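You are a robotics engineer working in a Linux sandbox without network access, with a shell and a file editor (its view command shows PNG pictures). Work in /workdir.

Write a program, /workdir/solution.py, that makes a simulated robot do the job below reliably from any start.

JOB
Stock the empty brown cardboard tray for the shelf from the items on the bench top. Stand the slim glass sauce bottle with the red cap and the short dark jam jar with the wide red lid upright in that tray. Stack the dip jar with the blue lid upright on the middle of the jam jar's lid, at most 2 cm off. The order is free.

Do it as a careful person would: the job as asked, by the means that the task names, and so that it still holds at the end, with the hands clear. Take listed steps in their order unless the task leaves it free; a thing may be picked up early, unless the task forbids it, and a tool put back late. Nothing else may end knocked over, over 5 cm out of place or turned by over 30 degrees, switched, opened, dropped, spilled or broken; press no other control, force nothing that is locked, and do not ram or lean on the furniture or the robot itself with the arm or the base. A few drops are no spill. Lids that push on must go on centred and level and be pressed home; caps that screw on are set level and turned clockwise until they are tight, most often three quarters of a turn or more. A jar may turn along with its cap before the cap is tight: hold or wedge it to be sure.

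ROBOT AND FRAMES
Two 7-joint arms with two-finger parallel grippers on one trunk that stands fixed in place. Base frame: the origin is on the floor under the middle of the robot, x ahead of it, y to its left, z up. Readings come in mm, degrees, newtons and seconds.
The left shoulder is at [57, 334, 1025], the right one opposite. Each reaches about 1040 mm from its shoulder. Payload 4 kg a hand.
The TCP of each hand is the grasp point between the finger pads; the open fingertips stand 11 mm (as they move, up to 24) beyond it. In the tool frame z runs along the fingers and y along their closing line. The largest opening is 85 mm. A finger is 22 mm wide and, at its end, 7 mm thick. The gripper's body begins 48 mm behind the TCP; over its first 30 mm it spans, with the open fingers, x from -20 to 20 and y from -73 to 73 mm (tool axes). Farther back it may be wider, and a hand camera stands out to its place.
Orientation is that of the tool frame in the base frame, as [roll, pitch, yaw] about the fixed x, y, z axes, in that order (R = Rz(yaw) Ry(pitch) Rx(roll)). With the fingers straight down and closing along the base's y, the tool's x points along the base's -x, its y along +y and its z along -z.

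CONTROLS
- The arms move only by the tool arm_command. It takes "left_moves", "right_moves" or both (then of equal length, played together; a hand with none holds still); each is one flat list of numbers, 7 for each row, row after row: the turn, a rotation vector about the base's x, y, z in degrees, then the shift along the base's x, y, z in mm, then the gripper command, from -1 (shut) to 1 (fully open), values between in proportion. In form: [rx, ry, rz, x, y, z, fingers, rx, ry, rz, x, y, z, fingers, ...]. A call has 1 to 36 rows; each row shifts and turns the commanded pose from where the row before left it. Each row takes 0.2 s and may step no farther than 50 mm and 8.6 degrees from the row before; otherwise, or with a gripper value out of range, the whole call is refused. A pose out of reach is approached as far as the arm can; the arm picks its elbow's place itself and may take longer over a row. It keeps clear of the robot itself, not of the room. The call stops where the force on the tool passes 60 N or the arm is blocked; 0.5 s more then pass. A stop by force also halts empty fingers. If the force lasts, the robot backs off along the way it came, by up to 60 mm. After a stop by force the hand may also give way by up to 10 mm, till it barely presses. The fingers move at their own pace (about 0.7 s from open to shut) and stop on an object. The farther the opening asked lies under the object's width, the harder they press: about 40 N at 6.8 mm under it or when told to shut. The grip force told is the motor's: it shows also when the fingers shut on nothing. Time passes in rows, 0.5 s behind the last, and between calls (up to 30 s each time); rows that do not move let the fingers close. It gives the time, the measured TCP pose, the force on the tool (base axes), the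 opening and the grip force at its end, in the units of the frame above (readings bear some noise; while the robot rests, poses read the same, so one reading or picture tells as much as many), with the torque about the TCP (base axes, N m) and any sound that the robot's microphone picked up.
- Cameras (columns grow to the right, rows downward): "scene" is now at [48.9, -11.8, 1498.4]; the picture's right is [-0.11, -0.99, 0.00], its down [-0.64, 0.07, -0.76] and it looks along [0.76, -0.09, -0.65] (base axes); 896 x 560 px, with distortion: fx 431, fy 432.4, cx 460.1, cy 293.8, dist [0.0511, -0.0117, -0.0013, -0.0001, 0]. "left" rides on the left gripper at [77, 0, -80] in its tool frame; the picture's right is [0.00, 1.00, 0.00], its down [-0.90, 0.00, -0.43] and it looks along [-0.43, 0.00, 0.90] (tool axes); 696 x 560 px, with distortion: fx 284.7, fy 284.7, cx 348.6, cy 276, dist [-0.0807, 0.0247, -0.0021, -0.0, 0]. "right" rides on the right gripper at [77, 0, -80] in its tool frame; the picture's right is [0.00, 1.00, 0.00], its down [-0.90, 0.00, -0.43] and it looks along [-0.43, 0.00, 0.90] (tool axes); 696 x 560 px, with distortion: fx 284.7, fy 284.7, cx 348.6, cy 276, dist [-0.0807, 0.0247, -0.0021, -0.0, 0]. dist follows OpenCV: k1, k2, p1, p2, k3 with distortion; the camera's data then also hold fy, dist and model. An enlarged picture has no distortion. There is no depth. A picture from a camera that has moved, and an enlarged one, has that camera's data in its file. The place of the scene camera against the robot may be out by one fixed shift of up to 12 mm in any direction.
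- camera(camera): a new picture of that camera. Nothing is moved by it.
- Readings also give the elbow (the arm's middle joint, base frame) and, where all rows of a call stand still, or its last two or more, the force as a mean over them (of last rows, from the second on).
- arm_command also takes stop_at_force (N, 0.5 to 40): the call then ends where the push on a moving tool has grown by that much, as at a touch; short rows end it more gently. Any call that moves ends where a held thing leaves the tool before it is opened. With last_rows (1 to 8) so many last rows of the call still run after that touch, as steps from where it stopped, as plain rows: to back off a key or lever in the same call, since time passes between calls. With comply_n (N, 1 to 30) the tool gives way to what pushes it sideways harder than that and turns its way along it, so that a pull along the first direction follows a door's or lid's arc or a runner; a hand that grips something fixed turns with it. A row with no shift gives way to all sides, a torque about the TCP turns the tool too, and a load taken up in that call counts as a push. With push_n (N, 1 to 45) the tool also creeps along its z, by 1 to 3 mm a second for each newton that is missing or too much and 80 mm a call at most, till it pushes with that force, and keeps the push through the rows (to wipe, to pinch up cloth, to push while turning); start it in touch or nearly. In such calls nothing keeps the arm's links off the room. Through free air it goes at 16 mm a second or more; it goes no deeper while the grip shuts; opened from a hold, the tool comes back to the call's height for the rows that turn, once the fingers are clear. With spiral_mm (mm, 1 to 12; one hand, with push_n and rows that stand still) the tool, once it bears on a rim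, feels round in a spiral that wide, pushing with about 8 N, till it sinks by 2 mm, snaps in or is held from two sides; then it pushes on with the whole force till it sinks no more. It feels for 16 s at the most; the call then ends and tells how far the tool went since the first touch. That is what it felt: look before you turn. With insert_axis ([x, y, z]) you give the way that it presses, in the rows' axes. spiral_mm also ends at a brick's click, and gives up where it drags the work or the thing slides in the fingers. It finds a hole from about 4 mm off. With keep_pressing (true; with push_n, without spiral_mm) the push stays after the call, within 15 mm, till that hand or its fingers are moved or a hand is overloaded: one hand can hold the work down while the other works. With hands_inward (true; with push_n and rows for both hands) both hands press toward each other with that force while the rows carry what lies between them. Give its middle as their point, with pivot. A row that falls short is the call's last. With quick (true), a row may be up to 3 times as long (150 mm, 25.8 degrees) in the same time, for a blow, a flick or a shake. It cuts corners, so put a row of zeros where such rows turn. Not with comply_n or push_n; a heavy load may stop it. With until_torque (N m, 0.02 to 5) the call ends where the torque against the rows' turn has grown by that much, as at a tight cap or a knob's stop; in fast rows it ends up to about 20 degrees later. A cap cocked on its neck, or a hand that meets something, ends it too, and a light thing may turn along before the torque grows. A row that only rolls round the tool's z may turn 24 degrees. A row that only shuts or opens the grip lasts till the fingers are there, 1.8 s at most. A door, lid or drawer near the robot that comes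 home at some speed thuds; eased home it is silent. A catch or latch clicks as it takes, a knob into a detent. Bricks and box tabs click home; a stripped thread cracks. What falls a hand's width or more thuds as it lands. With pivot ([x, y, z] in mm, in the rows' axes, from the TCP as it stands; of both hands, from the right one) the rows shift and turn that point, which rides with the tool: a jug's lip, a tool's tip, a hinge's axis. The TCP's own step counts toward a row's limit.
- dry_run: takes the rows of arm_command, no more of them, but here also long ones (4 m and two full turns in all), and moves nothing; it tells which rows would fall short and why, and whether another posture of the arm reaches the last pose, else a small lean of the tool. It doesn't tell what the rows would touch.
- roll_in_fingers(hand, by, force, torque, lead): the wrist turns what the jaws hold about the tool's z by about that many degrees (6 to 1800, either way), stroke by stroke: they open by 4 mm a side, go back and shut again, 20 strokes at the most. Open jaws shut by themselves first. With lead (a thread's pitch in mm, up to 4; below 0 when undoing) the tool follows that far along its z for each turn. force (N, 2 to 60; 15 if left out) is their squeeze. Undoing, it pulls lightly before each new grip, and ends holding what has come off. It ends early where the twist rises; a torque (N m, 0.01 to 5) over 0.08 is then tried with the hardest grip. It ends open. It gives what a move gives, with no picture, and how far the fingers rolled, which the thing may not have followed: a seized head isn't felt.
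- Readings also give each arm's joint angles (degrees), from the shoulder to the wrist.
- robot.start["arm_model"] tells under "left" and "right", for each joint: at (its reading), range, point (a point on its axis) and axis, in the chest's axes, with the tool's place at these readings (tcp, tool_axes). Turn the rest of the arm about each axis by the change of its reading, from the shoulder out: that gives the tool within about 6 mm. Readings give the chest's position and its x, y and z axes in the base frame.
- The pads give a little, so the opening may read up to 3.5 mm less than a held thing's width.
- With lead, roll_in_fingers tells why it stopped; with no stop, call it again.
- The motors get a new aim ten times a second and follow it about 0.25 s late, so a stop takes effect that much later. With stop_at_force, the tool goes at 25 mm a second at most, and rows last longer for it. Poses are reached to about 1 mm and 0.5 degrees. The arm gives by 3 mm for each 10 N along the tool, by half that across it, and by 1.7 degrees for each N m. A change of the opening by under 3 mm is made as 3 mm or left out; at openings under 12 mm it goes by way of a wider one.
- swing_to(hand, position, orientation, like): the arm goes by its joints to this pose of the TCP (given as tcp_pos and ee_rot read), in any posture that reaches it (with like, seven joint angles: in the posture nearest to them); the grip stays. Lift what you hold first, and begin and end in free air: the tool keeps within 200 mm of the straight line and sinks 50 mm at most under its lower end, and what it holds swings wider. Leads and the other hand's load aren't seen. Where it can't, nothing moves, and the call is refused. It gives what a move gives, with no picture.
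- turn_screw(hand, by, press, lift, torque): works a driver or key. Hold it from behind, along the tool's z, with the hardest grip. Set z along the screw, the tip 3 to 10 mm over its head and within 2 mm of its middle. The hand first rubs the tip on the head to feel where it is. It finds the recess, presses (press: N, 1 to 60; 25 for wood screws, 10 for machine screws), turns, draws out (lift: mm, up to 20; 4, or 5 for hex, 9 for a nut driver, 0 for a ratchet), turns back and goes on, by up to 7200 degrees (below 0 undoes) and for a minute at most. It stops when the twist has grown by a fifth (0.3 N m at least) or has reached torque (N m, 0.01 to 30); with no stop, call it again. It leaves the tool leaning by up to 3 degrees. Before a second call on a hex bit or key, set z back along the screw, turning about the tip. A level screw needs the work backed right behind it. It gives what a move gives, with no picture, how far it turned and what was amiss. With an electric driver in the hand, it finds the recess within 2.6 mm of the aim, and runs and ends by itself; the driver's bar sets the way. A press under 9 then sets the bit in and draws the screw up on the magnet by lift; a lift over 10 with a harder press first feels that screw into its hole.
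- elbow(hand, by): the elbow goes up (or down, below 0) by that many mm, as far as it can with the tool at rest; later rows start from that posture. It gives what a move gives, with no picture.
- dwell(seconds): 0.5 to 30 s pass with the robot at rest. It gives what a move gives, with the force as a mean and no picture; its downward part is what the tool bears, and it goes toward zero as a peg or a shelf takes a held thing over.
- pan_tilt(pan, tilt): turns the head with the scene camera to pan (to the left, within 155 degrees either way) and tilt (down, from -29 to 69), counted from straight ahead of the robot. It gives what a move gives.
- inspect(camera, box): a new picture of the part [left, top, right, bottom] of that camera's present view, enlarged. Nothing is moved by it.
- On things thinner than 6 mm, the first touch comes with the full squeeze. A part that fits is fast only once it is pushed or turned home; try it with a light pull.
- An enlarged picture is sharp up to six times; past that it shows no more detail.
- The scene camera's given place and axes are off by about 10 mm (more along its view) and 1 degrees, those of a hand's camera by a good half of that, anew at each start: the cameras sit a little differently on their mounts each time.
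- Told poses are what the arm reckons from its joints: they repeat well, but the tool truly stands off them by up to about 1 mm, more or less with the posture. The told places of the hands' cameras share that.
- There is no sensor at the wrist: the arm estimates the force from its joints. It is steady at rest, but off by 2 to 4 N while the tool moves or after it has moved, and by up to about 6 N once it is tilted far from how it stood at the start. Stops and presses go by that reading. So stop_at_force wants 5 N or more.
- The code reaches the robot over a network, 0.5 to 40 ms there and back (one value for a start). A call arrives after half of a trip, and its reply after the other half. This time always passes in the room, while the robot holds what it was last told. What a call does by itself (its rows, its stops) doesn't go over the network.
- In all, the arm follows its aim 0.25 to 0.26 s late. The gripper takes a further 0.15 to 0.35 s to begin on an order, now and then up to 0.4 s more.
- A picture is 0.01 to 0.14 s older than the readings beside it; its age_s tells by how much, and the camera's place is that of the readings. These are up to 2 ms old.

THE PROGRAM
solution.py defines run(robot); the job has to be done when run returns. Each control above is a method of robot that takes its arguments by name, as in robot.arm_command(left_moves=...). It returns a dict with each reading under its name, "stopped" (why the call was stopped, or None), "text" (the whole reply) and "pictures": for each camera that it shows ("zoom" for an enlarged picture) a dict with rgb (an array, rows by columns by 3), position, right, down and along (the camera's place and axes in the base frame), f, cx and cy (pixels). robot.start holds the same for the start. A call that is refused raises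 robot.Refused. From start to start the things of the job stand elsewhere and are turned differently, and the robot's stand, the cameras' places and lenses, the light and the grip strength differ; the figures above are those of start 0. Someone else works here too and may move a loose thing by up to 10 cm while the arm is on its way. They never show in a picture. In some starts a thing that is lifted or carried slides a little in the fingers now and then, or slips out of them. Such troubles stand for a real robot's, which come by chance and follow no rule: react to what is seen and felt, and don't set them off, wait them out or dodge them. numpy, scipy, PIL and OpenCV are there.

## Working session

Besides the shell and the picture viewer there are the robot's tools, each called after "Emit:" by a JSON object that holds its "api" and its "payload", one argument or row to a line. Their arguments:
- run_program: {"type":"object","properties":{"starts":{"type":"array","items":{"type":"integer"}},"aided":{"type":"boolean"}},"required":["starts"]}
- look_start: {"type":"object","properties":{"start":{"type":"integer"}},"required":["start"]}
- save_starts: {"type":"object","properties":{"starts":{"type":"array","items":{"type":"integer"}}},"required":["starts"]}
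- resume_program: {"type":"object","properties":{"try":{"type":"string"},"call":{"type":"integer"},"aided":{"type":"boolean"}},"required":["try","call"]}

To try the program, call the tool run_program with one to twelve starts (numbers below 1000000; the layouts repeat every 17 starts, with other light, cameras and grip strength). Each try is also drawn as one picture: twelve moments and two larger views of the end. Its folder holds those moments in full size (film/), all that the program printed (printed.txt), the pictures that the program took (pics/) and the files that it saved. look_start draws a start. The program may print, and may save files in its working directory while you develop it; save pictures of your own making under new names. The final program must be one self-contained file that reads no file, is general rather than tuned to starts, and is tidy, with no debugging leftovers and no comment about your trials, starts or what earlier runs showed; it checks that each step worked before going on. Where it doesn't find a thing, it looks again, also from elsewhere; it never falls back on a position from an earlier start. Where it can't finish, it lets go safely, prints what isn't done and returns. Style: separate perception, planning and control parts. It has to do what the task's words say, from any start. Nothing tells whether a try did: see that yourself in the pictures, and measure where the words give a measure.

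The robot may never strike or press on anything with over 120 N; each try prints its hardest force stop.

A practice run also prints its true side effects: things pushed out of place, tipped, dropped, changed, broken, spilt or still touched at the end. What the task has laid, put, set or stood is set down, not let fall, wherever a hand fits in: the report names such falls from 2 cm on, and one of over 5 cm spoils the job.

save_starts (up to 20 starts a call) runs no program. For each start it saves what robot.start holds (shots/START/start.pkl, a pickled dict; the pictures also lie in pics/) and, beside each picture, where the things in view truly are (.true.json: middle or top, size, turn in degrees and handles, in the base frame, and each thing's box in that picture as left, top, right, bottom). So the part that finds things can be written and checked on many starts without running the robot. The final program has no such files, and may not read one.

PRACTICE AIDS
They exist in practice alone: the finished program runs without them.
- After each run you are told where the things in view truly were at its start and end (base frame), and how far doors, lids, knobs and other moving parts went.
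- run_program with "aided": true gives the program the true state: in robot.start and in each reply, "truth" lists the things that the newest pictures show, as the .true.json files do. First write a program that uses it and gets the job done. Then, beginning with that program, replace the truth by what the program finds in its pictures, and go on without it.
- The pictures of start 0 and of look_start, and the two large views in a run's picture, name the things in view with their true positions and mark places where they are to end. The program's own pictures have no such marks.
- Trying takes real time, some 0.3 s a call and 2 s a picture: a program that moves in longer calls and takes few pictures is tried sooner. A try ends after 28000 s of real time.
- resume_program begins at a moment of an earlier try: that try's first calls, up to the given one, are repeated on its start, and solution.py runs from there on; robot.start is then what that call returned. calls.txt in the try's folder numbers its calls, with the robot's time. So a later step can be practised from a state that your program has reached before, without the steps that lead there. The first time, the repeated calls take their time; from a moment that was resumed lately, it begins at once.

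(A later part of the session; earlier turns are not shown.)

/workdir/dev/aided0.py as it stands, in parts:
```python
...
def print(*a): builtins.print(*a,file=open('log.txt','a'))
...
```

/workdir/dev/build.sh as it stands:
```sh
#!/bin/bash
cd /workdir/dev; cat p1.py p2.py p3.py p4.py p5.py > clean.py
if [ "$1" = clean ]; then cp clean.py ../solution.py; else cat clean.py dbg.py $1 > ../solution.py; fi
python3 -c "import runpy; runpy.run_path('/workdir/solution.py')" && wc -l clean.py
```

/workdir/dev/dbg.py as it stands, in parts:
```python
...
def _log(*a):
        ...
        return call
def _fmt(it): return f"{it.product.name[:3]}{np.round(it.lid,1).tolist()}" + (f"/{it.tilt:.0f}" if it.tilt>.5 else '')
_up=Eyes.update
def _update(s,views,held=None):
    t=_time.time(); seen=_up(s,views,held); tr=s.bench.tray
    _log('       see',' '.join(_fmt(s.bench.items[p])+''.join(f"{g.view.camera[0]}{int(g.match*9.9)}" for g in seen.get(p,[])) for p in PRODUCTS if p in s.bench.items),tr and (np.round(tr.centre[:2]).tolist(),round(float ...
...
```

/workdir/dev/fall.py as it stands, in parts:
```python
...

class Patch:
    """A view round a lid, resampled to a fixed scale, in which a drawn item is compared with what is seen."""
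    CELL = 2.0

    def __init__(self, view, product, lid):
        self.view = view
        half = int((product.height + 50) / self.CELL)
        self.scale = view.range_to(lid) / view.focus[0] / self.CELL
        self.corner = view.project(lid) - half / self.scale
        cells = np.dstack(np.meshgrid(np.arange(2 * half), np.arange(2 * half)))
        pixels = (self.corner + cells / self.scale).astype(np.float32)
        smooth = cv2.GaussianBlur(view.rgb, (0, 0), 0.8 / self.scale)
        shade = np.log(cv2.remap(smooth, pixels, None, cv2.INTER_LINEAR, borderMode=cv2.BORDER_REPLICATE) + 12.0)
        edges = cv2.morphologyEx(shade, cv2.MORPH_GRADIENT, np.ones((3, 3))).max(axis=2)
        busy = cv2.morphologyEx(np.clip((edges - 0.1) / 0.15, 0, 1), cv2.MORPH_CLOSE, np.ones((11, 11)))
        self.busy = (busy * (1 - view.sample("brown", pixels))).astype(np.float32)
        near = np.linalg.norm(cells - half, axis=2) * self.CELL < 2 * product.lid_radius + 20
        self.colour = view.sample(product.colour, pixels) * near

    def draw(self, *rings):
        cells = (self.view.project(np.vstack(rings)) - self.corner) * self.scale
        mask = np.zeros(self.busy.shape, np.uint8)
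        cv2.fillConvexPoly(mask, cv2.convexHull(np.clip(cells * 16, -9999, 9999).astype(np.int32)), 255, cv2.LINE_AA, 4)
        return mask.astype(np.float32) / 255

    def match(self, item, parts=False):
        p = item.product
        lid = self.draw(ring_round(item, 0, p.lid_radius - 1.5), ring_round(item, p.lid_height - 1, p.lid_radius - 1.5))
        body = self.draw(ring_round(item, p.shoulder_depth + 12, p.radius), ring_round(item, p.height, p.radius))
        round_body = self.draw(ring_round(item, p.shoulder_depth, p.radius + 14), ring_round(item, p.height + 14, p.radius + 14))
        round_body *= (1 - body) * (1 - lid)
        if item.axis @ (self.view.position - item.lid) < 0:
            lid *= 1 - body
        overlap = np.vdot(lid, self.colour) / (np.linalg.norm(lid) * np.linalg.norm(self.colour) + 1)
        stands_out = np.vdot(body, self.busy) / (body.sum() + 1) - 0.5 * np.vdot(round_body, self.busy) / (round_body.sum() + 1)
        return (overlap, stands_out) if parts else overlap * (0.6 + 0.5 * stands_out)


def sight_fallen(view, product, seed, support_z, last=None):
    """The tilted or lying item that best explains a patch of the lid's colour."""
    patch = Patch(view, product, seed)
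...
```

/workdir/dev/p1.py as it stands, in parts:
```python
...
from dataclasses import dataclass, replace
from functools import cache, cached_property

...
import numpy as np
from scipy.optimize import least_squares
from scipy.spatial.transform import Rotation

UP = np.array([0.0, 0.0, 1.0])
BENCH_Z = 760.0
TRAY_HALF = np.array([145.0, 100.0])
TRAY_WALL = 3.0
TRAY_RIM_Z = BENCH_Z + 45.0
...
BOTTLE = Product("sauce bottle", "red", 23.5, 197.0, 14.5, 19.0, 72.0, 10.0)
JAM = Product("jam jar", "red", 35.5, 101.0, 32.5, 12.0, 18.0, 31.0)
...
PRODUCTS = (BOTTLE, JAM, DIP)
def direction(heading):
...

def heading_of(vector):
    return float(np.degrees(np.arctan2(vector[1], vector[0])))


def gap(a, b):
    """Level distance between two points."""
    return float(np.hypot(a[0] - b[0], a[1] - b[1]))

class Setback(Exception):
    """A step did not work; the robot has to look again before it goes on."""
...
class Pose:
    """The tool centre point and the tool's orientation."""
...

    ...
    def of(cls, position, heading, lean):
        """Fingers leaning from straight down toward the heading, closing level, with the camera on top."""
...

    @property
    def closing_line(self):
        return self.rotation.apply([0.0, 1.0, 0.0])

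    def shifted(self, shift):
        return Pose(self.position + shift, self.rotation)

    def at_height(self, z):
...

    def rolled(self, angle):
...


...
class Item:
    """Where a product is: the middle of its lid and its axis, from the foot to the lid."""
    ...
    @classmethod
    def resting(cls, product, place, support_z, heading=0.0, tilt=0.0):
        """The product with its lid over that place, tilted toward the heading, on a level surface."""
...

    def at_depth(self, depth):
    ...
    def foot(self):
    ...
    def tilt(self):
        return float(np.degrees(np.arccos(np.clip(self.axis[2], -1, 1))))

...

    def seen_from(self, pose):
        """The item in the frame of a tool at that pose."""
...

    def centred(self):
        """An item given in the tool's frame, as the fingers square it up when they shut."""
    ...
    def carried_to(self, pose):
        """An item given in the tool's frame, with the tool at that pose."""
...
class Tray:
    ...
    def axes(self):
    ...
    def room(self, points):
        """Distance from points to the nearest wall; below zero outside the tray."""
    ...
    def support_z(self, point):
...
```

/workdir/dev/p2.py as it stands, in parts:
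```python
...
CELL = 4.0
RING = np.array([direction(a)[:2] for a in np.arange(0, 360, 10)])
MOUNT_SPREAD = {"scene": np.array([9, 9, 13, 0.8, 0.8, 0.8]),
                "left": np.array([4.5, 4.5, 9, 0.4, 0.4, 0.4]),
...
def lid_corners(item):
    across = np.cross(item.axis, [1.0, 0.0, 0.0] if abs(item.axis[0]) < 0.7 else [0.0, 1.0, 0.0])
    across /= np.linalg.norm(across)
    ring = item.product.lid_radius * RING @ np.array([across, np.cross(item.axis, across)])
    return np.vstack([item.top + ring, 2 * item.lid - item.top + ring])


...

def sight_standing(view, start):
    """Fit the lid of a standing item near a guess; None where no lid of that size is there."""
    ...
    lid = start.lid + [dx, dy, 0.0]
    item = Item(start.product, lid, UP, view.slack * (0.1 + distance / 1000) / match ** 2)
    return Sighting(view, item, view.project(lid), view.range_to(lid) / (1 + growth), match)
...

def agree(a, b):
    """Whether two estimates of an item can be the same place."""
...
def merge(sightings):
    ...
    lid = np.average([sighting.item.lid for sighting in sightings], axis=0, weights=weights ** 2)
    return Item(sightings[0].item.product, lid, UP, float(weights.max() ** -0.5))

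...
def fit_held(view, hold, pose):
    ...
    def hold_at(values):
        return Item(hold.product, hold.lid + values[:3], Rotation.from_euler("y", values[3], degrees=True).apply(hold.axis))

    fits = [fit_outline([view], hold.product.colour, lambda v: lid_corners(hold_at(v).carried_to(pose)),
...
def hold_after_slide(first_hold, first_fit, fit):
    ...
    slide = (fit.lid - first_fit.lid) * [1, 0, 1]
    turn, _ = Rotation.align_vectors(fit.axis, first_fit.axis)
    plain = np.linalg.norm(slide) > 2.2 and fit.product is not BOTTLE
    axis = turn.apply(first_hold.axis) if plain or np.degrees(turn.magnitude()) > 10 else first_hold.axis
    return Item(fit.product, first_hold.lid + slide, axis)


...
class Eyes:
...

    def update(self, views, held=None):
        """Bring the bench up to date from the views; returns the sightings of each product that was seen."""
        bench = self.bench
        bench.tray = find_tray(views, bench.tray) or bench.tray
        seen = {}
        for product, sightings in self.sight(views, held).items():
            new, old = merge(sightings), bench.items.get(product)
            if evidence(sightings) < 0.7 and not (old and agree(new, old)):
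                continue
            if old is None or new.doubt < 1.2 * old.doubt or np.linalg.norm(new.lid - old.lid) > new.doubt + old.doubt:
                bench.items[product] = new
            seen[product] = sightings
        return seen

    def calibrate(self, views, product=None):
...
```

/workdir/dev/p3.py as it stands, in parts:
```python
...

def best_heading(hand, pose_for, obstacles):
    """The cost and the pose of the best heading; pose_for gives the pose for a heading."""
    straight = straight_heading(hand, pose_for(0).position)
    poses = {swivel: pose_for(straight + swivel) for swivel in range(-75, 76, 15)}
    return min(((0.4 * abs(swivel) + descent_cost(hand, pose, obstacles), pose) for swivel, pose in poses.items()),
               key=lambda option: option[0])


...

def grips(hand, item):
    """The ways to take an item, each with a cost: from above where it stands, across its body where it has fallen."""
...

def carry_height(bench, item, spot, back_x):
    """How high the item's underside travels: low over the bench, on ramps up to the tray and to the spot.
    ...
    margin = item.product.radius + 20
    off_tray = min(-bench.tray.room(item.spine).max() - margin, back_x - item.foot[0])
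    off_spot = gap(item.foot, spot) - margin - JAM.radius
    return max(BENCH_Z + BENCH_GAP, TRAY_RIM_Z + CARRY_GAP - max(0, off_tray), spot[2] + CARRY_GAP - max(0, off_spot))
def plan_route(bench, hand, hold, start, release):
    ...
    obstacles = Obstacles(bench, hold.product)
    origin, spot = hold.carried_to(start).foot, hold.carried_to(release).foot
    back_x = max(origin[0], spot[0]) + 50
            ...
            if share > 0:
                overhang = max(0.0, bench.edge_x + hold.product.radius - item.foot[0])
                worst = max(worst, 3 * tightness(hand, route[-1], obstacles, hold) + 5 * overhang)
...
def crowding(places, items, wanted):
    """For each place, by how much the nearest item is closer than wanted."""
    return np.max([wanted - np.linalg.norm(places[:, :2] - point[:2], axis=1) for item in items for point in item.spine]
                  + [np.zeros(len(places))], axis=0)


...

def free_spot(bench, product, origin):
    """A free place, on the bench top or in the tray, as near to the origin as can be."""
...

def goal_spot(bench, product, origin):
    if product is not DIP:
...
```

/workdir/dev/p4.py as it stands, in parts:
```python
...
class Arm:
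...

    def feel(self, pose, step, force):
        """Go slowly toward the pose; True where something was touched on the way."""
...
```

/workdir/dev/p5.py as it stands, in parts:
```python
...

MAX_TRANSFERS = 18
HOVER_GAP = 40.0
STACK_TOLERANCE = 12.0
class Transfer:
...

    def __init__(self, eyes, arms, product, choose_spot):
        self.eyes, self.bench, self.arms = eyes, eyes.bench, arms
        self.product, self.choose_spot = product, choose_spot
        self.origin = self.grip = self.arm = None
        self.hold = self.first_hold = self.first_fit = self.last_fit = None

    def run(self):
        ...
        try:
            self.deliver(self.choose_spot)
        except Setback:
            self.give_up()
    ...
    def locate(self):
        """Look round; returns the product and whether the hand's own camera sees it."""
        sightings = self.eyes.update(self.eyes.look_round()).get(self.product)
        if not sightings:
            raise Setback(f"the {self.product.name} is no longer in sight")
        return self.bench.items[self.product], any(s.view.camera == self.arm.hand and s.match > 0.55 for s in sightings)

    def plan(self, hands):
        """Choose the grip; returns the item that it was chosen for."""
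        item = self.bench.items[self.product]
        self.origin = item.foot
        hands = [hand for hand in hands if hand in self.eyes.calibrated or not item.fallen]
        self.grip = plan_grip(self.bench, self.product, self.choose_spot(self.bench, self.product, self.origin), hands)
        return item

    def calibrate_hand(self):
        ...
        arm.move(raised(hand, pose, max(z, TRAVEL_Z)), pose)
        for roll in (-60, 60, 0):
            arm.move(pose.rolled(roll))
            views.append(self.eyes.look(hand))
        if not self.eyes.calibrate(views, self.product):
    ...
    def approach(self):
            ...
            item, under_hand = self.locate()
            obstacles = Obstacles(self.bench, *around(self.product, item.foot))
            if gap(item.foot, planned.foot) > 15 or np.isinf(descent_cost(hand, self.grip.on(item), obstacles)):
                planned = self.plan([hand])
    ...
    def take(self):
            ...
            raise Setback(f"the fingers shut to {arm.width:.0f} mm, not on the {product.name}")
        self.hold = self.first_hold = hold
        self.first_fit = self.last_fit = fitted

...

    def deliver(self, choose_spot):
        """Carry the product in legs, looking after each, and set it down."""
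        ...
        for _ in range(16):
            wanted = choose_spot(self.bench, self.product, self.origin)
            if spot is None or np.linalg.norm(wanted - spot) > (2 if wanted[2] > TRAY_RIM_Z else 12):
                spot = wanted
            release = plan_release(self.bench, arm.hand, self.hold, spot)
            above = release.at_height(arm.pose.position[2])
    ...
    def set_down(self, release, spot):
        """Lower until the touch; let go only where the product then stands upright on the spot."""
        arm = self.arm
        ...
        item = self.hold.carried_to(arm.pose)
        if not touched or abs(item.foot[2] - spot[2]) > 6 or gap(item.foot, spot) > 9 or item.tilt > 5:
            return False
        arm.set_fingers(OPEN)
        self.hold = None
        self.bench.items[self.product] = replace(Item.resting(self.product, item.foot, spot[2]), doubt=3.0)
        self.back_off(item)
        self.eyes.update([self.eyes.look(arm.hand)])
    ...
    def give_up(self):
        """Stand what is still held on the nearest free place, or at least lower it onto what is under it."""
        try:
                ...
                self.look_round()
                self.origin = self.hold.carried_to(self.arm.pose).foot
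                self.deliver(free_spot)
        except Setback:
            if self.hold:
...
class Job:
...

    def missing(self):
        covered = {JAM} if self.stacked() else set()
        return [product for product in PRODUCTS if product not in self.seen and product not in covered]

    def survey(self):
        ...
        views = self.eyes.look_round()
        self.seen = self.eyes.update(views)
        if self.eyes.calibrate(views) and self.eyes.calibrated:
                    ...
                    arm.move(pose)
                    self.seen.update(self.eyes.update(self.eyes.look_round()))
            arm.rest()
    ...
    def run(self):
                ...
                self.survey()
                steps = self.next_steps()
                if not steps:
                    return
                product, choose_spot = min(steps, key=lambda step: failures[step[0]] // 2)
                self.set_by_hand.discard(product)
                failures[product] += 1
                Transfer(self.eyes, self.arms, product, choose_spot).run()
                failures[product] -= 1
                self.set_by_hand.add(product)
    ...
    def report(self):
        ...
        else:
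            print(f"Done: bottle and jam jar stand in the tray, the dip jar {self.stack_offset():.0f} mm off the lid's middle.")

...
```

```bash
cd /workdir/dev && mkdir -p v2 && cp p?.py v2/ && python3 - <<'E'
def sub(f,a,b):
    s=open(f).read(); assert s.count(a)==1,(f,a,s.count(a)); open(f,'w').write(s.replace(a,b))
# ---- p1
sub('p1.py',"import least_squares","import least_squares, minimize")
sub('p1.py','''    @property
    def spine(self):''','''    @property
    def base(self):
        """The point under the item's middle, level with its underside."""
        return np.append(self.at_depth(self.product.height / 2)[:2], self.bottom_z)

    @property
    def spine(self):''')
sub('p1.py','''    def seen_from(self, pose):''','''    def rim(self, depth, radius):
        """Points on a circle round the axis."""
        across = np.cross(self.axis, [1.0, 0.0, 0.0] if abs(self.axis[0]) < 0.7 else [0.0, 1.0, 0.0])
        across /= np.linalg.norm(across)
        return self.at_depth(depth) + radius * RING @ np.array([across, np.cross(self.axis, across)])

    def seen_from(self, pose):''')
sub('p1.py','''def heading_of(vector):
    return float(np.degrees(np.arctan2(vector[1], vector[0])))
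''','''def heading_of(vector):
    return float(np.degrees(np.arctan2(vector[1], vector[0])))


def angle_between(a, b):
    return float(np.degrees(np.arctan2(np.linalg.norm(np.cross(a, b)), a @ b)))
''')
sub('p1.py',"float(np.degrees(np.arccos(np.clip(self.axis[2], -1, 1))))","angle_between(self.axis, UP)")
sub('p1.py','''UP = np.array([0.0, 0.0, 1.0])
''','''UP = np.array([0.0, 0.0, 1.0])
RING = np.array([[np.cos(angle), np.sin(angle)] for angle in np.radians(np.arange(0, 360, 10))])
UPRIGHT, LYING = 0.0, 90.0
''')
sub('p1.py',"heading=0.0, tilt=0.0):","heading=0.0, tilt=UPRIGHT):")
# ---- p2
sub('p2.py',"RING = np.array([direction(a)[:2] for a in np.arange(0, 360, 10)])\n","")
sub('p2.py','''    across = np.cross(item.axis, [1.0, 0.0, 0.0] if abs(item.axis[0]) < 0.7 else [0.0, 1.0, 0.0])
    across /= np.linalg.norm(across)
    ring = item.product.lid_radius * RING @ np.array([across, np.cross(item.axis, across)])
    return np.vstack([item.top + ring, 2 * item.lid - item.top + ring])
''','''    return np.vstack([item.rim(depth, item.product.lid_radius) for depth in (0, item.product.lid_height)])
''')
sub('p2.py','''def agree(a, b):''','''class Patch:
    """The part of a view round a lid, at a fixed scale, in which a drawn item is compared with what is seen."""
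    CELL = 2.0

    def __init__(self, view, product, lid):
        half = int((product.height + 50) / self.CELL)
        cells = np.dstack(np.meshgrid(np.arange(2 * half), np.arange(2 * half)))
        self.view = view
        self.scale = view.range_to(lid) / view.focus[0] / self.CELL
        self.corner = view.project(lid) - half / self.scale
        pixels = (self.corner + cells / self.scale).astype(np.float32)
        smooth = cv2.GaussianBlur(view.rgb, (0, 0), 0.8 / self.scale)
        shade = np.log(cv2.remap(smooth, pixels, None, cv2.INTER_LINEAR, borderMode=cv2.BORDER_REPLICATE) + 12.0)
        edges = cv2.morphologyEx(shade, cv2.MORPH_GRADIENT, np.ones((3, 3))).max(axis=2)
        busy = cv2.morphologyEx(np.clip((edges - 0.1) / 0.15, 0, 1), cv2.MORPH_CLOSE, np.ones((11, 11)))
        self.busy = (busy * (1 - view.sample("brown", pixels))).astype(np.float32)
        near = np.linalg.norm(cells - half, axis=2) * self.CELL < 2 * product.lid_radius + 20
        self.colour = view.sample(product.colour, pixels) * near

    def draw(self, item, radius, *depths):
        """The silhouette of a cylinder round the item's axis, from 0 to 1."""
        cells = (self.view.project(np.vstack([item.rim(depth, radius) for depth in depths])) - self.corner) * self.scale
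        hull = cv2.convexHull(np.clip(16 * cells, -9999, 9999).astype(np.int32))
        return cv2.fillConvexPoly(np.zeros(self.busy.shape, np.uint8), hull, 255, cv2.LINE_AA, 4) / np.float32(255)

    def match(self, item):
        """How well the lid covers its colour, and how far the labelled body stands out from the plain ground."""
        product = item.product
        lid = self.draw(item, product.lid_radius - 1.5, 0, product.lid_height - 1)
        body = self.draw(item, product.radius, product.shoulder_depth + 12, product.height)
        ground = self.draw(item, product.radius + 14, product.shoulder_depth, product.height + 14)
        ground *= (1 - body) * (1 - lid)
        if item.axis @ (self.view.position - item.lid) < 0:
            lid *= 1 - body
        overlap = np.vdot(lid, self.colour) / (np.linalg.norm(lid) * np.linalg.norm(self.colour) + 1)
        inside, outside = (np.vdot(mask, self.busy) / (mask.sum() + 1) for mask in (body, ground))
        return overlap * (0.6 + 0.5 * inside - 0.25 * outside)


def fallen_seeds(view, product, edge_x):
    """Where the lid of the lying product would be, for each patch of its colour that is of about its size."""
    coloured = (view.colours[product.colour] > 0.35).astype(np.uint8)
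    _, _, boxes, middles = cv2.connectedComponentsWithStats(coloured)
    rays = np.c_[(middles - view.middle) / view.focus, np.ones(len(middles))] @ view.axes.T
    depths = (BENCH_Z + product.radius - view.position[2]) / np.minimum(rays[:, 2], -0.1)
    seeds = view.position + depths[:, None] * rays
    pixel = depths / view.focus[0] / (2 * product.lid_radius)
    length, area = boxes[:, 2:4].max(axis=1) * pixel, boxes[:, 4] * pixel ** 2
    on_bench = ((seeds[:, :2] > [edge_x, SEARCH_Y[0]]) & (seeds[:, :2] < [SEARCH_X[-1], SEARCH_Y[-1]])).all(axis=1)
    return seeds[on_bench & (length > 0.5) & (length < 2.6) & (area > 0.06)]


def sight_fallen(view, product, seed, support_z, last):
    """The lying or leaning item that best explains a patch of the lid's colour; lying flat is the likelier."""
    patch = Patch(view, product, seed)
    ray = (seed - view.position) / (seed[2] - view.position[2])

    def item_at(values):
        dx, dy, heading, tilt = values
        item = Item.resting(product, seed, BENCH_Z, heading, tilt)
        item.lid[2] += support_z(item.foot) - BENCH_Z
        item.lid[:2] += ray[:2] * (item.lid[2] - seed[2]) + [dx, dy]
        return item

    def misfit(values):
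        return 0.05 * min(abs(values[3] - LYING) / 8, 1) - patch.match(item_at(values))

    starts = sorted(itertools.product([0], [0], range(0, 360, 20), (LYING, 60, 25)), key=misfit)[:2]
    if last and last.fallen:
        starts.append((0, 0, heading_of(last.axis), last.tilt))
    steps = np.vstack([np.zeros(4), np.diag([8, 8, 15, -12])])
    fits = [minimize(misfit, start, method="Nelder-Mead", options={"initial_simplex": start + steps, "maxfev": 120})
            for start in starts]
    best = min(fits, key=lambda fit: fit.fun)
    item, match = item_at(best.x), max(-best.fun, 0.1)
    item.doubt = sighting_doubt(view, item.lid, match)
    return Sighting(view, item, view.project(item.lid), view.range_to(item.lid), match)


def agree(a, b):''')
sub('p2.py','''def sight_standing(view, start):''','''def sighting_doubt(view, lid, match):
    return view.slack * (0.1 + view.range_to(lid) / 1000) / match ** 2


def sight_standing(view, start):''')
sub('p2.py',"view.slack * (0.1 + distance / 1000) / match ** 2)","sighting_doubt(view, lid, match))")
sub('p2.py','''    return Item(sightings[0].item.product, lid, UP, float(weights.max() ** -0.5))''','''    return replace(sightings[weights.argmax()].item, lid=lid)''')
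sub('p2.py','''    def update(self, views, held=None):
        """Bring the bench up to date from the views; returns the sightings of each product that was seen."""
        bench = self.bench
        bench.tray = find_tray(views, bench.tray) or bench.tray
        seen = {}
        for product, sightings in self.sight(views, held).items():
            new, old = merge(sightings), bench.items.get(product)
            if evidence(sightings) < 0.7 and not (old and agree(new, old)):
                continue
            if old is None or new.doubt < 1.2 * old.doubt or np.linalg.norm(new.lid - old.lid) > new.doubt + old.doubt:
                bench.items[product] = new
            seen[product] = sightings
        return seen
''','''    def sight_fallen(self, views, product, standing):
        """The sightings of the product fallen over, leaving out the lids of the others."""
        bench = self.bench
        last = bench.items.get(product)
        others = bench.others(product, *standing) + [merge(s) for p, s in standing.items() if p is not product]
        pool = [sight_fallen(view, product, seed, bench.tray.support_z, last)
                for view in views for seed in fallen_seeds(view, product, bench.edge_x)]
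        return best_group([s for s in pool if s.match > 0.65 and s.item.fallen
                           and not any(covers(other, s) for other in others)], last)[0]

    def update(self, views, held=None, suspects=()):
        """Bring the bench up to date from the views; returns the sightings of each product that was seen.

        Suspects that don't plainly stand are looked for as fallen; other fallen items stay as they were.
        """
        bench = self.bench
        bench.tray = find_tray(views, bench.tray) or bench.tray
        standing, seen = self.sight(views, held), {}
        for product in PRODUCTS:
            sightings, old = standing.get(product, []), bench.items.get(product)
            if product in suspects and bench.edge_x and not any(s.match > 0.88 for s in sightings):
                sightings = max(sightings, self.sight_fallen(views, product, standing), key=evidence)
            if not sightings or (old and old.fallen and product not in suspects):
                continue
            new = merge(sightings)
            if evidence(sightings) < 0.7 and not (old and agree(new, old)):
                continue
            if old is None or new.doubt < 1.2 * old.doubt or np.linalg.norm(new.lid - old.lid) > new.doubt + old.doubt:
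                bench.items[product] = new
            seen[product] = sightings
        return seen
''')
sub('p2.py','''        return Item(hold.product, hold.lid + values[:3], Rotation.from_euler("y", values[3], degrees=True).apply(hold.axis))
''','''        turn = Rotation.from_euler("y", values[3], degrees=True)
        return Item(hold.product, hold.lid + values[:3], turn.apply(hold.axis))
''')
sub('p2.py','''    turn, _ = Rotation.align_vectors(fit.axis, first_fit.axis)
    plain = np.linalg.norm(slide) > 2.2 and fit.product is not BOTTLE
    axis = turn.apply(first_hold.axis) if plain or np.degrees(turn.magnitude()) > 10 else first_hold.axis
    return Item(fit.product, first_hold.lid + slide, axis)
''','''    turn, _ = Rotation.align_vectors(fit.axis, first_fit.axis)
    plain = np.linalg.norm(slide) > 2.2 and fit.product is not BOTTLE
    turned = plain or angle_between(fit.axis, first_fit.axis) > 10
    return Item(fit.product, first_hold.lid + slide, turn.apply(first_hold.axis) if turned else first_hold.axis)
''')
# ---- p3
sub('p3.py','''def best_heading(hand, pose_for, obstacles):
    """The cost and the pose of the best heading; pose_for gives the pose for a heading."""
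    straight = straight_heading(hand, pose_for(0).position)
    poses = {swivel: pose_for(straight + swivel) for swivel in range(-75, 76, 15)}
    return min(((0.4 * abs(swivel) + descent_cost(hand, pose, obstacles), pose) for swivel, pose in poses.items()),
               key=lambda option: option[0])
''','''def best_release(hand, hold, spot, tilt, obstacles):
    """The cost and the pose of the best heading at which the held item rests on the spot with that tilt.

    An item that is laid down gets its lid turned away from the far side, so that it can be stood up from there.
    """
    lean = np.degrees(np.arctan2(hold.axis[0], -hold.axis[2])) - tilt
    options = []
    for swivel in range(-75, 76, 15) if tilt == UPRIGHT else (-135, -120, -105, 105, 120, 135):
        pose = Pose.of(spot, straight_heading(hand, spot) + swivel, lean)
        pose = pose.shifted(spot - hold.carried_to(pose).base)
        options.append((0.4 * abs(swivel) + descent_cost(hand, pose, obstacles), pose))
    return min(options, key=lambda option: option[0])
''')
s=open('p3.py').read()
a=s.index('def grips(hand, item):'); b=s.index('def carry_height')
s=s[:a]+'''def grips(hand, item, tilt):
    """The ways to take an item that is to be set down with that tilt, each with a cost.

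    A standing item is taken from above. A fallen one is taken across its body: from the lid's side
    to stand it up, from the foot's side to lay it elsewhere.
    """
    product, straight = item.product, straight_heading(hand, item.lid)
    stretch = 0.1 * gap(item.lid, shoulder(hand))
    if not item.fallen:
        for lean, swivel in itertools.product(range(20, 66, 5), range(-75, 76, 15)):
            yield stretch + abs(lean - 28) + 0.4 * abs(swivel), Grip(hand, product.grip_depth, lean, straight + swivel)
        return
    depth, leans = (product.shoulder_depth + 13, (50, 60, 70, 80)) if tilt == UPRIGHT else (
        0.7 * product.height, (90, 100, 110, 120, 125))
    asides = np.linspace(-1, 1, 9) * (54 - product.radius)
    for lean, turn, aside in itertools.product(leans, range(-20, 21, 10), asides):
        grip = Grip(hand, depth, lean, turn, aside)
        if camera_can_watch(item.seen_from(grip.on(item))):
            yield stretch + abs(lean - leans[2]) + abs(turn) + 3 * abs(aside), grip


def camera_can_watch(hold):
    """Whether the lid of a held item stays clear of the hand's camera and within its picture."""
    offset = hold.top - HAND_CAMERA
    return np.linalg.norm(offset) > hold.product.lid_radius + 28 and offset[0] < 0.3 * offset[2]


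def plan_grip(bench, product, spot, tilt, hands):
    """The best grip on the product with which it can also be set on the spot with that tilt, or None."""
    item = bench.items[product]
    here, there = (Obstacles(bench, *around(product, place)) for place in (item.base, spot))

    @cache
    def release_cost(hand, depth, lean):
        return best_release(hand, item.seen_from(Grip(hand, depth, lean, 0).on(item)), spot, tilt, there)[0]

    best_cost, best = np.inf, None
    for cost, grip in sorted((option for hand in hands for option in grips(hand, item, tilt)), key=lambda o: o[0]):
        if cost < best_cost:
            cost += descent_cost(grip.hand, grip.on(item), here)
        if cost < best_cost:
            cost += release_cost(grip.hand, grip.depth, grip.lean)
        if cost < best_cost:
            best_cost, best = cost, grip
    return best


def plan_release(bench, hand, hold, spot, tilt):
    cost, pose = best_release(hand, hold, spot, tilt, Obstacles(bench, *around(hold.product, spot)))
    if not np.isfinite(cost):
        raise Setback(f"the {hand} hand can't reach the place for the {hold.product.name}")
    return pose


'''+s[b:]
a=s.index('def free_spot'); b=s.index('def goal_spot')
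s=s[:a]+'''def free_spot(bench, product, origin, tilt=UPRIGHT):
    """A free place, on the bench top or in the tray, as near to the origin as can be."""
    extent = product.radius if tilt == UPRIGHT else product.height / 2 + 15
    span = np.arange(-240.0, 241.0, 10.0)
    places = np.array([[origin[0] + dx, origin[1] + dy, 0.0] for dx in span for dy in span])
    cost = (np.linalg.norm(places[:, :2] - origin[:2], axis=1)
            + 5 * crowding(places, bench.others(product), extent + 75)
            + 10 * np.maximum(0, bench.edge_x + extent + 15 - places[:, 0])
            + 10 * np.maximum(0, extent + 25 - np.abs(bench.tray.room(places)))
            + 2 * np.maximum(0, places[:, 0] - origin[0]))
    place = places[cost.argmin()]
    return place + UP * bench.tray.support_z(place)


def turning_spot(bench, product, origin):
    """A place near the bench's front edge on which a fallen product can be laid the other way round."""
    return free_spot(bench, product, np.array([bench.edge_x + 80, origin[1], 0.0]), LYING)


'''+s[b:]
open('p3.py','w').write(s)
sub('p3.py',"back_x - item.foot[0])","back_x - item.base[0])")
sub('p3.py',"off_spot = gap(item.foot, spot)","off_spot = gap(item.base, spot)")
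sub('p3.py',"hold.carried_to(start).foot, hold.carried_to(release).foot","hold.carried_to(start).base, hold.carried_to(release).base")
sub('p3.py',"hold.product.radius - item.foot[0])","hold.product.radius - item.base[0])")
sub('p3.py','''    return np.max([wanted - np.linalg.norm(places[:, :2] - point[:2], axis=1) for item in items for point in item.spine]
                  + [np.zeros(len(places))], axis=0)
''','''    distances = [np.linalg.norm(places[:, :2] - point[:2], axis=1) for item in items for point in item.spine]
    return wanted - np.min([np.full(len(places), wanted), *distances], axis=0)
''')
# ---- p4
sub('p4.py','''    def feel(self''','''    def roll(self, pose, start, end):
        """Roll about the tool's own axis, between two angles counted from the pose."""
        self.move(*(pose.rolled(angle) for angle in np.linspace(start, end, 1 + int(abs(end - start) / 7.5))[1:]))

    def feel(self''')
# ---- p5
sub('p5.py','''        for roll in (-60, 60, 0):
            arm.move(pose.rolled(roll))
''','''        for start, end in itertools.pairwise((0, -60, 60, 0)):
            arm.roll(pose, start, end)
''')
sub('p5.py','''        self.product, self.choose_spot = product, choose_spot
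''','''        self.product, self.choose_spot, self.tilt = product, choose_spot, UPRIGHT
''')
sub('p5.py','''            self.deliver(self.choose_spot)
''','''            self.deliver()
''')
sub('p5.py','''        sightings = self.eyes.update(self.eyes.look_round()).get(self.product)
        if not sightings:
            raise Setback(f"the {self.product.name} is no longer in sight")
        return self.bench.items[self.product], any(s.view.camera == self.arm.hand and s.match > 0.55 for s in sightings)

    def plan(self, hands):
        """Choose the grip; returns the item that it was chosen for."""
        item = self.bench.items[self.product]
        self.origin = item.foot
        hands = [hand for hand in hands if hand in self.eyes.calibrated or not item.fallen]
        self.grip = plan_grip(self.bench, self.product, self.choose_spot(self.bench, self.product, self.origin), hands)
        return item
''','''        suspects = [self.product] if self.bench.items[self.product].fallen else []
        sightings = self.eyes.update(self.eyes.look_round(), suspects=suspects).get(self.product)
        if not sightings:
            raise Setback(f"the {self.product.name} is no longer in sight")
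        under_hand = any(s.view.camera == self.arm.hand and s.match > 0.55 for s in sightings)
        return self.bench.items[self.product], under_hand

    def plan(self, hands):
        """Choose the grip; returns the item that it was chosen for.

        A fallen item that can't be stood up from where it lies is first laid down nearer and turned.
        """
        item = self.bench.items[self.product]
        hands = [hand for hand in hands if hand in self.eyes.calibrated or not item.fallen]
        ways = [(self.goal, UPRIGHT), (free_spot, UPRIGHT), (turning_spot, LYING)]
        for self.choose_spot, self.tilt in ways if item.fallen else ways[:1]:
            spot = self.choose_spot(self.bench, self.product, item.base)
            self.grip = plan_grip(self.bench, self.product, spot, self.tilt, hands)
            if self.grip:
                return item
        raise Setback(f"no hand can take the {self.product.name} to its place")
''')
sub('p5.py','''    def __init__(self, eyes, arms, product, choose_spot):
        self.eyes, self.bench, self.arms = eyes, eyes.bench, arms
        self.product, self.choose_spot, self.tilt = product, choose_spot, UPRIGHT
        self.origin = self.grip = self.arm = None
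''','''    def __init__(self, eyes, arms, product, goal):
        self.eyes, self.bench, self.arms = eyes, eyes.bench, arms
        self.product, self.goal = product, goal
        self.choose_spot = self.tilt = self.origin = self.grip = self.arm = None
''')
sub('p5.py',"around(self.product, item.foot))\n            if gap","around(self.product, item.base))\n            if gap")
sub('p5.py','''        self.origin = item.foot
        arm.set_fingers(SHUT)''','''        self.origin = item.base
        arm.set_fingers(SHUT)''')
sub('p5.py','''        self.hold = self.first_hold = hold
''','''        misjudged = product is not BOTTLE and match > 0.7 and angle_between(fitted.axis, hold.axis) > 10
        self.hold = self.first_hold = fitted.centred() if misjudged else hold
''')
sub('p5.py','''    def deliver(self, choose_spot):''','''    def deliver(self):''')
sub('p5.py',"wanted = choose_spot(","wanted = self.choose_spot(")
sub('p5.py',"arm.hand, self.hold, spot)","arm.hand, self.hold, spot, self.tilt)")
sub('p5.py','''let go only where the product then stands upright on the spot."""''','''let go only where the product then rests on the spot as it should."""''')
sub('p5.py','''        if not touched or abs(item.foot[2] - spot[2]) > 6 or gap(item.foot, spot) > 9 or item.tilt > 5:
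            return False
        arm.set_fingers(OPEN)
        self.hold = None
        self.bench.items[self.product] = replace(Item.resting(self.product, item.foot, spot[2]), doubt=3.0)
''','''        off_spot = abs(item.bottom_z - spot[2]) > 7 or gap(item.base, spot) > 9
        if not touched or off_spot or abs(item.tilt - self.tilt) > 5:
            return False
        arm.set_fingers(OPEN)
        self.hold = None
        rested = item if item.fallen else Item.resting(self.product, item.foot, spot[2])
        self.bench.items[self.product] = replace(rested, doubt=3.0)
''')
sub('p5.py','''        """Stand what is still held on the nearest free place, or at least lower it onto what is under it."""''','''        """Set what is still held on the nearest free place, or at least lower it onto what is under it."""''')
sub('p5.py','''                self.origin = self.hold.carried_to(self.arm.pose).foot
                self.deliver(free_spot)
''','''                self.origin = self.hold.carried_to(self.arm.pose).base
                self.choose_spot = partial(free_spot, tilt=self.tilt)
                self.deliver()
''')
sub('p1.py',"import cache, cached_property","import cache, cached_property, partial")
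sub('p5.py','''    def missing(self):
        covered = {JAM} if self.stacked() else set()
        return [product for product in PRODUCTS if product not in self.seen and product not in covered]
''','''    def uncovered(self):
        return [product for product in PRODUCTS if product is not JAM or not self.stacked()]

    def missing(self):
        return [product for product in self.uncovered() if product not in self.seen]
''')
sub('p5.py',"self.seen = self.eyes.update(views)","self.seen = self.eyes.update(views, suspects=self.uncovered())")
sub('p5.py',"self.seen.update(self.eyes.update(self.eyes.look_round()))","self.seen.update(self.eyes.update(self.eyes.look_round(), suspects=self.missing()))")
sub('p5.py','''                steps = self.next_steps()
                if not steps:
                    return
                product, choose_spot = min(steps, key=lambda step: failures[step[0]] // 2)
                self.set_by_hand.discard(product)
                failures[product] += 1
                Transfer(self.eyes, self.arms, product, choose_spot).run()
''','''                steps = [step for step in self.next_steps() if failures[step[0]] < MAX_FAILURES]
                if not steps:
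                    return
                product, goal = min(steps, key=lambda step: failures[step[0]] // 2)
                self.set_by_hand.discard(product)
                failures[product] += 1
                Transfer(self.eyes, self.arms, product, goal).run()
''')
sub('p5.py',"MAX_TRANSFERS = 18\n","MAX_TRANSFERS = 20\nMAX_FAILURES = 6\n")
sub('p5.py','''            print(f"Done: bottle and jam jar stand in the tray, the dip jar {self.stack_offset():.0f} mm off the lid's middle.")''','''            print("Done: the bottle and the jam jar stand in the tray, and the dip jar stands on the jam jar, "
                  f"{self.stack_offset():.0f} mm off its middle.")''')
sub('dbg.py',"def _update(s,views,held=None):\n    t=_time.time(); seen=_up(s,views,held)","def _update(s,views,held=None,suspects=()):\n    t=_time.time(); seen=_up(s,views,held,suspects)")
sub('dbg.py',"""(f"/{it.tilt:.0f}" if""","""(f"/{it.tilt:.0f}@{heading_of(it.axis):.0f}" if""")
open('dbg.py','a').write('''
_pl=Transfer.plan
def _plan(s,hands):
    it=_pl(s,hands); g=s.grip; _log('       plan',_fmt(it),s.choose_spot.__name__,s.tilt,g.hand,g.depth,g.lean,round(g.turn),round(g.aside)); return it
Transfer.plan=_plan
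''')
E
./build.sh clean; awk 'length>120{print FILENAME": "FNR}' p?.py
```

```text
1367 clean.py
```

```bash
cd /workdir/dev && ./build.sh
```

```text
1367 clean.py
```

Emit:
{"api": "run_program", "payload": {
  "starts": [110,113,2013],
  "aided": true
}}

```text
start 110: the program ran to its end; ended at 119 s after 125 calls; force stops 0; side effects: none; picture: runs/012_start110/film.png
truly, at the start (base frame, mm): red chilli sauce bottle middle [652.0, -248.0, 857.0], turned 105.0 degrees; delivery tray top [697.0, -45.0, 764.0], turned -100.0 degrees; small jam jar middle [703.0, 173.0, 809.0], turned 92.0 degrees; mint dip jar middle [690.0, -455.0, 810.0], turned -98.0 degrees; small jam lid middle [703.0, 173.0, 855.0], turned 92.0 degrees; red chilli sauce cap middle [652.0, -248.0, 948.0], turned 105.0 degrees
truly, at the end (base frame, mm): red chilli sauce bottle middle [727.0, -141.0, 861.0], turned 113.0 degrees; delivery tray top [697.0, -45.0, 764.0], turned -100.0 degrees; small jam jar middle [674.0, 18.0, 813.0], turned 79.0 degrees; mint dip jar middle [674.0, 19.0, 915.0], turned -57.0 degrees; small jam lid middle [674.0, 18.0, 859.0], turned 79.0 degrees; red chilli sauce cap middle [727.0, -141.0, 952.0], turned 113.0 degrees
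truly, parts that move: left stock cupboard door turns from 0 (shut) to 108 (open) degrees: 0 at the start, 0 to 0 on the way, 0 at the end; right stock cupboard door turns from 0 (shut) to 108 (open) degrees: 0 at the start, 0 to 0 on the way, 0 at the end
Done: the bottle and the jam jar stand in the tray, and the dip jar stands on the jam jar, 0 mm off its middle.

start 113: the program ran to its end; ended at 126 s after 129 calls; force stops 0; side effects: none; picture: runs/012_start113/film.png
truly, at the start (base frame, mm): red chilli sauce bottle middle [839.0, -276.0, 857.0], turned 146.0 degrees; delivery tray top [613.0, 40.0, 764.0], turned 93.0 degrees; small jam jar middle [713.0, 253.0, 809.0], turned 11.0 degrees; mint dip jar middle [648.0, -350.0, 810.0], turned 14.0 degrees; small jam lid middle [713.0, 253.0, 855.0], turned 11.0 degrees; cardboard delivery tray middle [613.0, 40.0, 782.0], turned 93.0 degrees
truly, at the end (base frame, mm): red chilli sauce bottle middle [659.0, -55.0, 861.0], turned 167.0 degrees; delivery tray top [613.0, 40.0, 764.0], turned 93.0 degrees; small jam jar middle [595.0, 78.0, 813.0], turned -8.0 degrees; mint dip jar middle [594.0, 72.0, 915.0], turned 53.0 degrees; small jam lid middle [595.0, 78.0, 859.0], turned -8.0 degrees; mint dip lid middle [594.0, 72.0, 960.0], turned 53.0 degrees; red chilli sauce cap middle [659.0, -55.0, 952.0], turned 167.0 degrees; microfibre cloth middle [829.0, -399.0, 773.0], its own corners [[839.0, -330.0, 763.0], [908.0, -427.0, 774.0], [835.0, -513.0, 778.0], [715.0, -352.0, 763.0]], 56% lying open
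truly, parts that move: relish carton front flap turns from 0 (shut) to 150 (open) degrees: -0 at the start, -0 to -0 on the way, -0 at the end; spray bottle trigger turns from 0 (shut) to 20 (open) degrees: -0 at the start, -0 to -0 on the way, -0 at the end; relish carton back flap turns from 0 (shut) to 150 (open) degrees: -0 at the start, -0 to -0 on the way, -0 at the end; relish carton right flap turns from 0 (shut) to 150 (open) degrees: -0 at the start, -0 to -0 on the way, -0 at the end; clear key slides from 0 (shut) to 3 (open) mm: -0 at the start, -0 to -0 on the way, -0 at the end; power switch slides from 0 (shut) to 10 (open) mm: 10 at the start, 10 to 10 on the way, 10 at the end; print key slides from 0 (shut) to 3 (open) mm: -0 at the start, -0 to -0 on the way, -0 at the end; check scale tare button slides from 0 (shut) to 2 (open) mm: -0 at the start, -0 to -0 on the way, -0 at the end
Done: the bottle and the jam jar stand in the tray, and the dip jar stands on the jam jar, 5 mm off its middle.

start 2013: the program ran to its end; ended at 146 s after 158 calls; force stops 0; side effects: none; picture: runs/012_start2013/film.png
truly, at the start (base frame, mm): red chilli sauce bottle middle [665.0, -438.0, 857.0], turned 147.0 degrees; delivery tray top [750.0, 0.0, 764.0], turned -90.0 degrees; small jam jar middle [801.0, 236.0, 809.0], turned 178.0 degrees; mint dip jar middle [758.0, -460.0, 810.0], turned -91.0 degrees; small jam lid middle [801.0, 236.0, 855.0], turned 178.0 degrees; red chilli sauce cap middle [665.0, -438.0, 948.0], turned 147.0 degrees
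truly, at the end (base frame, mm): red chilli sauce bottle middle [797.0, -90.0, 861.0], turned 175.0 degrees; delivery tray top [750.0, 0.0, 764.0], turned -90.0 degrees; small jam jar middle [735.0, 45.0, 813.0], turned 141.0 degrees; mint dip jar middle [736.0, 47.0, 915.0], turned -51.0 degrees; small jam lid middle [735.0, 45.0, 859.0], turned 141.0 degrees
truly, parts that move: relish carton front flap turns from 0 (shut) to 150 (open) degrees: -0 at the start, -0 to -0 on the way, -0 at the end; clear key slides from 0 (shut) to 3 (open) mm: -0 at the start, -0 to -0 on the way, -0 at the end; print key slides from 0 (shut) to 3 (open) mm: -0 at the start, -0 to -0 on the way, -0 at the end; power switch slides from 0 (shut) to 10 (open) mm: 10 at the start, 10 to 10 on the way, 10 at the end; left stock cupboard door turns from 0 (shut) to 108 (open) degrees: 0 at the start, 0 to 0 on the way, 0 at the end; spray bottle trigger turns from 0 (shut) to 20 (open) degrees: -0 at the start, -0 to -0 on the way, -0 at the end; right stock cupboard door turns from 0 (shut) to 108 (open) degrees: 0 at the start, 0 to 0 on the way, 0 at the end
Looking again: the left arm stopped short: stopped in row 5 (left hand): the held thing left the tool; the commanded pose is now the measured one.
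Done: the bottle and the jam jar stand in the tray, and the dip jar stands on the jam jar, 2 mm off its middle.
```

```bash
cd /workdir/runs && grep -B9 -A6 "SETBACK the left" 012_start2013/log.txt | cut -c1-250; grep -A4 "take.set_fingers             l" 012_start110/log.txt | cut -c1-200; tail -22 012_start113/log.txt | cut -c1-200
```

```text
  67.0 run.approach                 l [801, 237, 901] w85.3 g0 F-1.1   B[797, -90, 861] D[758, -460, 810] J[801, 236, 809] T[750, 0, 764]
       see sau[796.2, -89.7, 951.5]r6s9 jam[800.4, 237.2, 855.0]r7l9s9 dip[756.9, -459.4, 854.0]s9r9 ([752.0, 1.0], 90) 0.5s
  71.0 approach.feel                l [801, 237, 830] w85.3 g0 F-1.0   B[797, -90, 861] D[758, -460, 810] J[801, 236, 809] T[750, 0, 764]
       see sau[796.2, -89.7, 951.5]r6s9 jam[799.6, 237.2, 855.0]l7 dip[756.9, -459.4, 854.0]s9r9 ([752.0, 1.0], 90) 0.4s
  73.1 take.set_fingers             l [801, 237, 830] w70.5 g37 F-0.2   B[797, -90, 861] D[758, -460, 810] J[801, 236, 809] T[750, 0, 764]
  74.1 run.deliver                  l [800, 237, 856] w70.5 g38 F-3.0   B[797, -90, 861] D[758, -460, 810] J[801, 237, 835] T[750, 0, 764]
       hold jam jar slid [0.5, -0.1, -0.2] turn -0.0 foot [799.3, 237.6, 786.1]
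       see sau[796.2, -89.7, 951.5]r6s9 dip[756.9, -459.4, 854.0]s9r9 ([752.0, 1.0], 90) 0.3s
  76.3 run.deliver                  l [771, 155, 891] w17.7 g2 F-1.4 STOP stopped in row 5 (left hand): the held thing left the tool; the commanded pose is now the measured o  B[797, -90, 861] D[758, -460, 810] J[798, 203, 809] T[750, 0, 764]
SETBACK the left arm stopped short: stopped in row 5 (left hand): the held thing left the tool; the commanded pose is now the measured one
  77.0 give_up.set_fingers          l [771, 155, 891] w0.0 g30 F-0.7   B[797, -90, 861] D[758, -460, 810] J[798, 203, 809] T[750, 0, 764]
SETBACK the jam jar slipped out of the fingers
  78.6 withdraw.set_fingers         l [771, 155, 891] w85.3 g0 F-0.7   B[797, -90, 861] D[758, -460, 810] J[798, 203, 809] T[750, 0, 764]
  80.5 rest.rise                    l [771, 155, 1040] w85.3 g0 F-1.6   B[797, -90, 861] D[758, -460, 810] J[798, 203, 809] T[750, 0, 764]
  83.1 withdraw.rest                l [510, 420, 1089] w85.3 g0 F0.3   B[797, -90, 861] D[758, -460, 810] J[798, 203, 809] T[750, 0, 764]
       see sau[796.2, -89.7, 951.5]r6s9 jam[798.1, 202.9, 855.0]s9l9r9 dip[756.9, -459.4, 854.0]s9r9 ([751.0, 1.0], 90) 0.4s
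  69.7 take.set_fingers             l [703, 174, 829] w68.9 g36 F-0.9   B[727, -141, 861] D[690, -455, 810] J[704, 174, 809] T[697, -45, 764]
  71.0 run.deliver                  l [703, 174, 876] w68.9 g37 F-2.4   B[727, -141, 861] D[690, -455, 810] J[704, 174, 855] T[697, -45, 764]
       hold jam jar slid [0.0, -0.0, -0.2] turn 5.7 foot [722.5, 169.4, 810.7]
       see sau[726.6, -140.5, 951.5]r8s9 dip[688.7, -454.1, 854.0]s9r9 ([698.0, -45.0], 80) 0.3s
  74.0 run.deliver                  l [687, 10, 888] w68.9 g36 F0.1   B[727, -141, 861] D[690, -455, 810] J[683, 11, 868]/13 T[697, -45, 764]
 104.4 approach.feel                r [648, -350, 832] w85.3 g0 F0.8   B[659, -55, 861] D[648, -350, 810] J[595, 78, 813] T[613, 40, 764]
       see sau[658.7, -54.9, 951.5]l7s9 jam[593.3, 72.7, 859.0]s9l9 dip[647.4, -349.3, 854.0]r8 ([612.0, 35.0], 93) 0.4s
 106.7 take.set_fingers             r [648, -349, 833] w62.6 g43 F0.8   B[659, -55, 861] D[648, -350, 810] J[595, 78, 813] T[613, 40, 764]
 107.8 run.deliver                  r [648, -349, 859] w62.6 g43 F-0.4   B[659, -55, 861] D[648, -350, 836] J[595, 78, 813] T[613, 40, 764]
       hold dip jar slid [-0.1, 0.0, 0.3] turn 0.7 foot [647.1, -349.4, 786.6]
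       see sau[658.7, -54.9, 951.5]l7s9 jam[593.3, 72.8, 859.0]s9l9 ([612.0, 35.0], 93) 0.3s
 110.5 run.deliver                  r [602, -207, 857] w61.9 g42 F0.1   B[659, -55, 861] D[602, -208, 835] J[595, 78, 813] T[613, 40, 764]
       hold dip jar slid [-0.1, -0.0, 0.2] turn 2.1 foot [601.1, -207.5, 784.9]
       see sau[658.7, -54.9, 951.5]l7s9 jam[593.3, 72.7, 859.0]s9l9 ([612.0, 35.0], 93) 0.3s
 114.3 run.deliver                  r [594, 73, 954] w61.9 g42 F-0.2   B[659, -55, 861] D[595, 73, 931] J[595, 78, 813] T[613, 40, 764]
       hold dip jar slid [0.1, 0.1, -0.0] turn -0.1 foot [594.0, 73.3, 881.1]
       see sau[658.7, -54.9, 951.5]r4l5s9 jam[593.3, 72.7, 859.0]s5l6 ([612.0, 36.0], 93) 0.4s
 115.8 set_down.feel                r [594, 73, 948] w61.9 g42 F0.3   B[659, -55, 861] D[594, 73, 925] J[595, 78, 813] T[613, 40, 764]
 118.3 set_down.feel                r [594, 72, 938] w61.9 g42 F1.5 STOP stopped in row 10 (right hand): the force on the tool changed by as much as was asked; the commanded  B[659, -55, 861] D[594, 7
       hold dip jar slid [-0.2, -0.2, 0.4] turn 0.9 foot [593.4, 72.1, 865.7]
 119.7 set_down.set_fingers         r [594, 73, 938] w85.3 g0 F1.0   B[659, -55, 861] D[594, 72, 915] J[595, 78, 813] T[613, 40, 764]
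 121.7 set_down.back_off            r [594, 73, 1019] w85.3 g0 F-0.7   B[659, -55, 861] D[594, 72, 915] J[595, 78, 813] T[613, 40, 764]
       see sau[658.7, -54.9, 951.5]r9 jam[593.3, 72.7, 859.0] dip[593.1, 72.3, 959.0]r9 ([612.0, 38.0], 94) 0.2s
 123.0 rest.rise                    r [593, 72, 1039] w85.3 g0 F1.1   B[659, -55, 861] D[594, 72, 915] J[595, 78, 813] T[613, 40, 764]
 126.1 withdraw.rest                r [511, -420, 1090] w85.3 g0 F0.1   B[659, -55, 861] D[594, 72, 915] J[595, 78, 813] T[613, 40, 764]
       see sau[658.7, -54.9, 951.5]l7r8s9 jam[593.3, 72.7, 859.0]r4s5l5 dip[593.1, 72.3, 959.0]s9l9 ([612.0, 36.0], 93) 0.6s
       cal True {'s': [13.2, 1.9, -17.4, 0.6, 0.5, -0.3], 'l': [-4.3, 0.9, -11.7, -0.0, 0.1, -0.6], 'r': [2.0, 5.4, -4.2, -0.2, 0.1, 0.4]}
```

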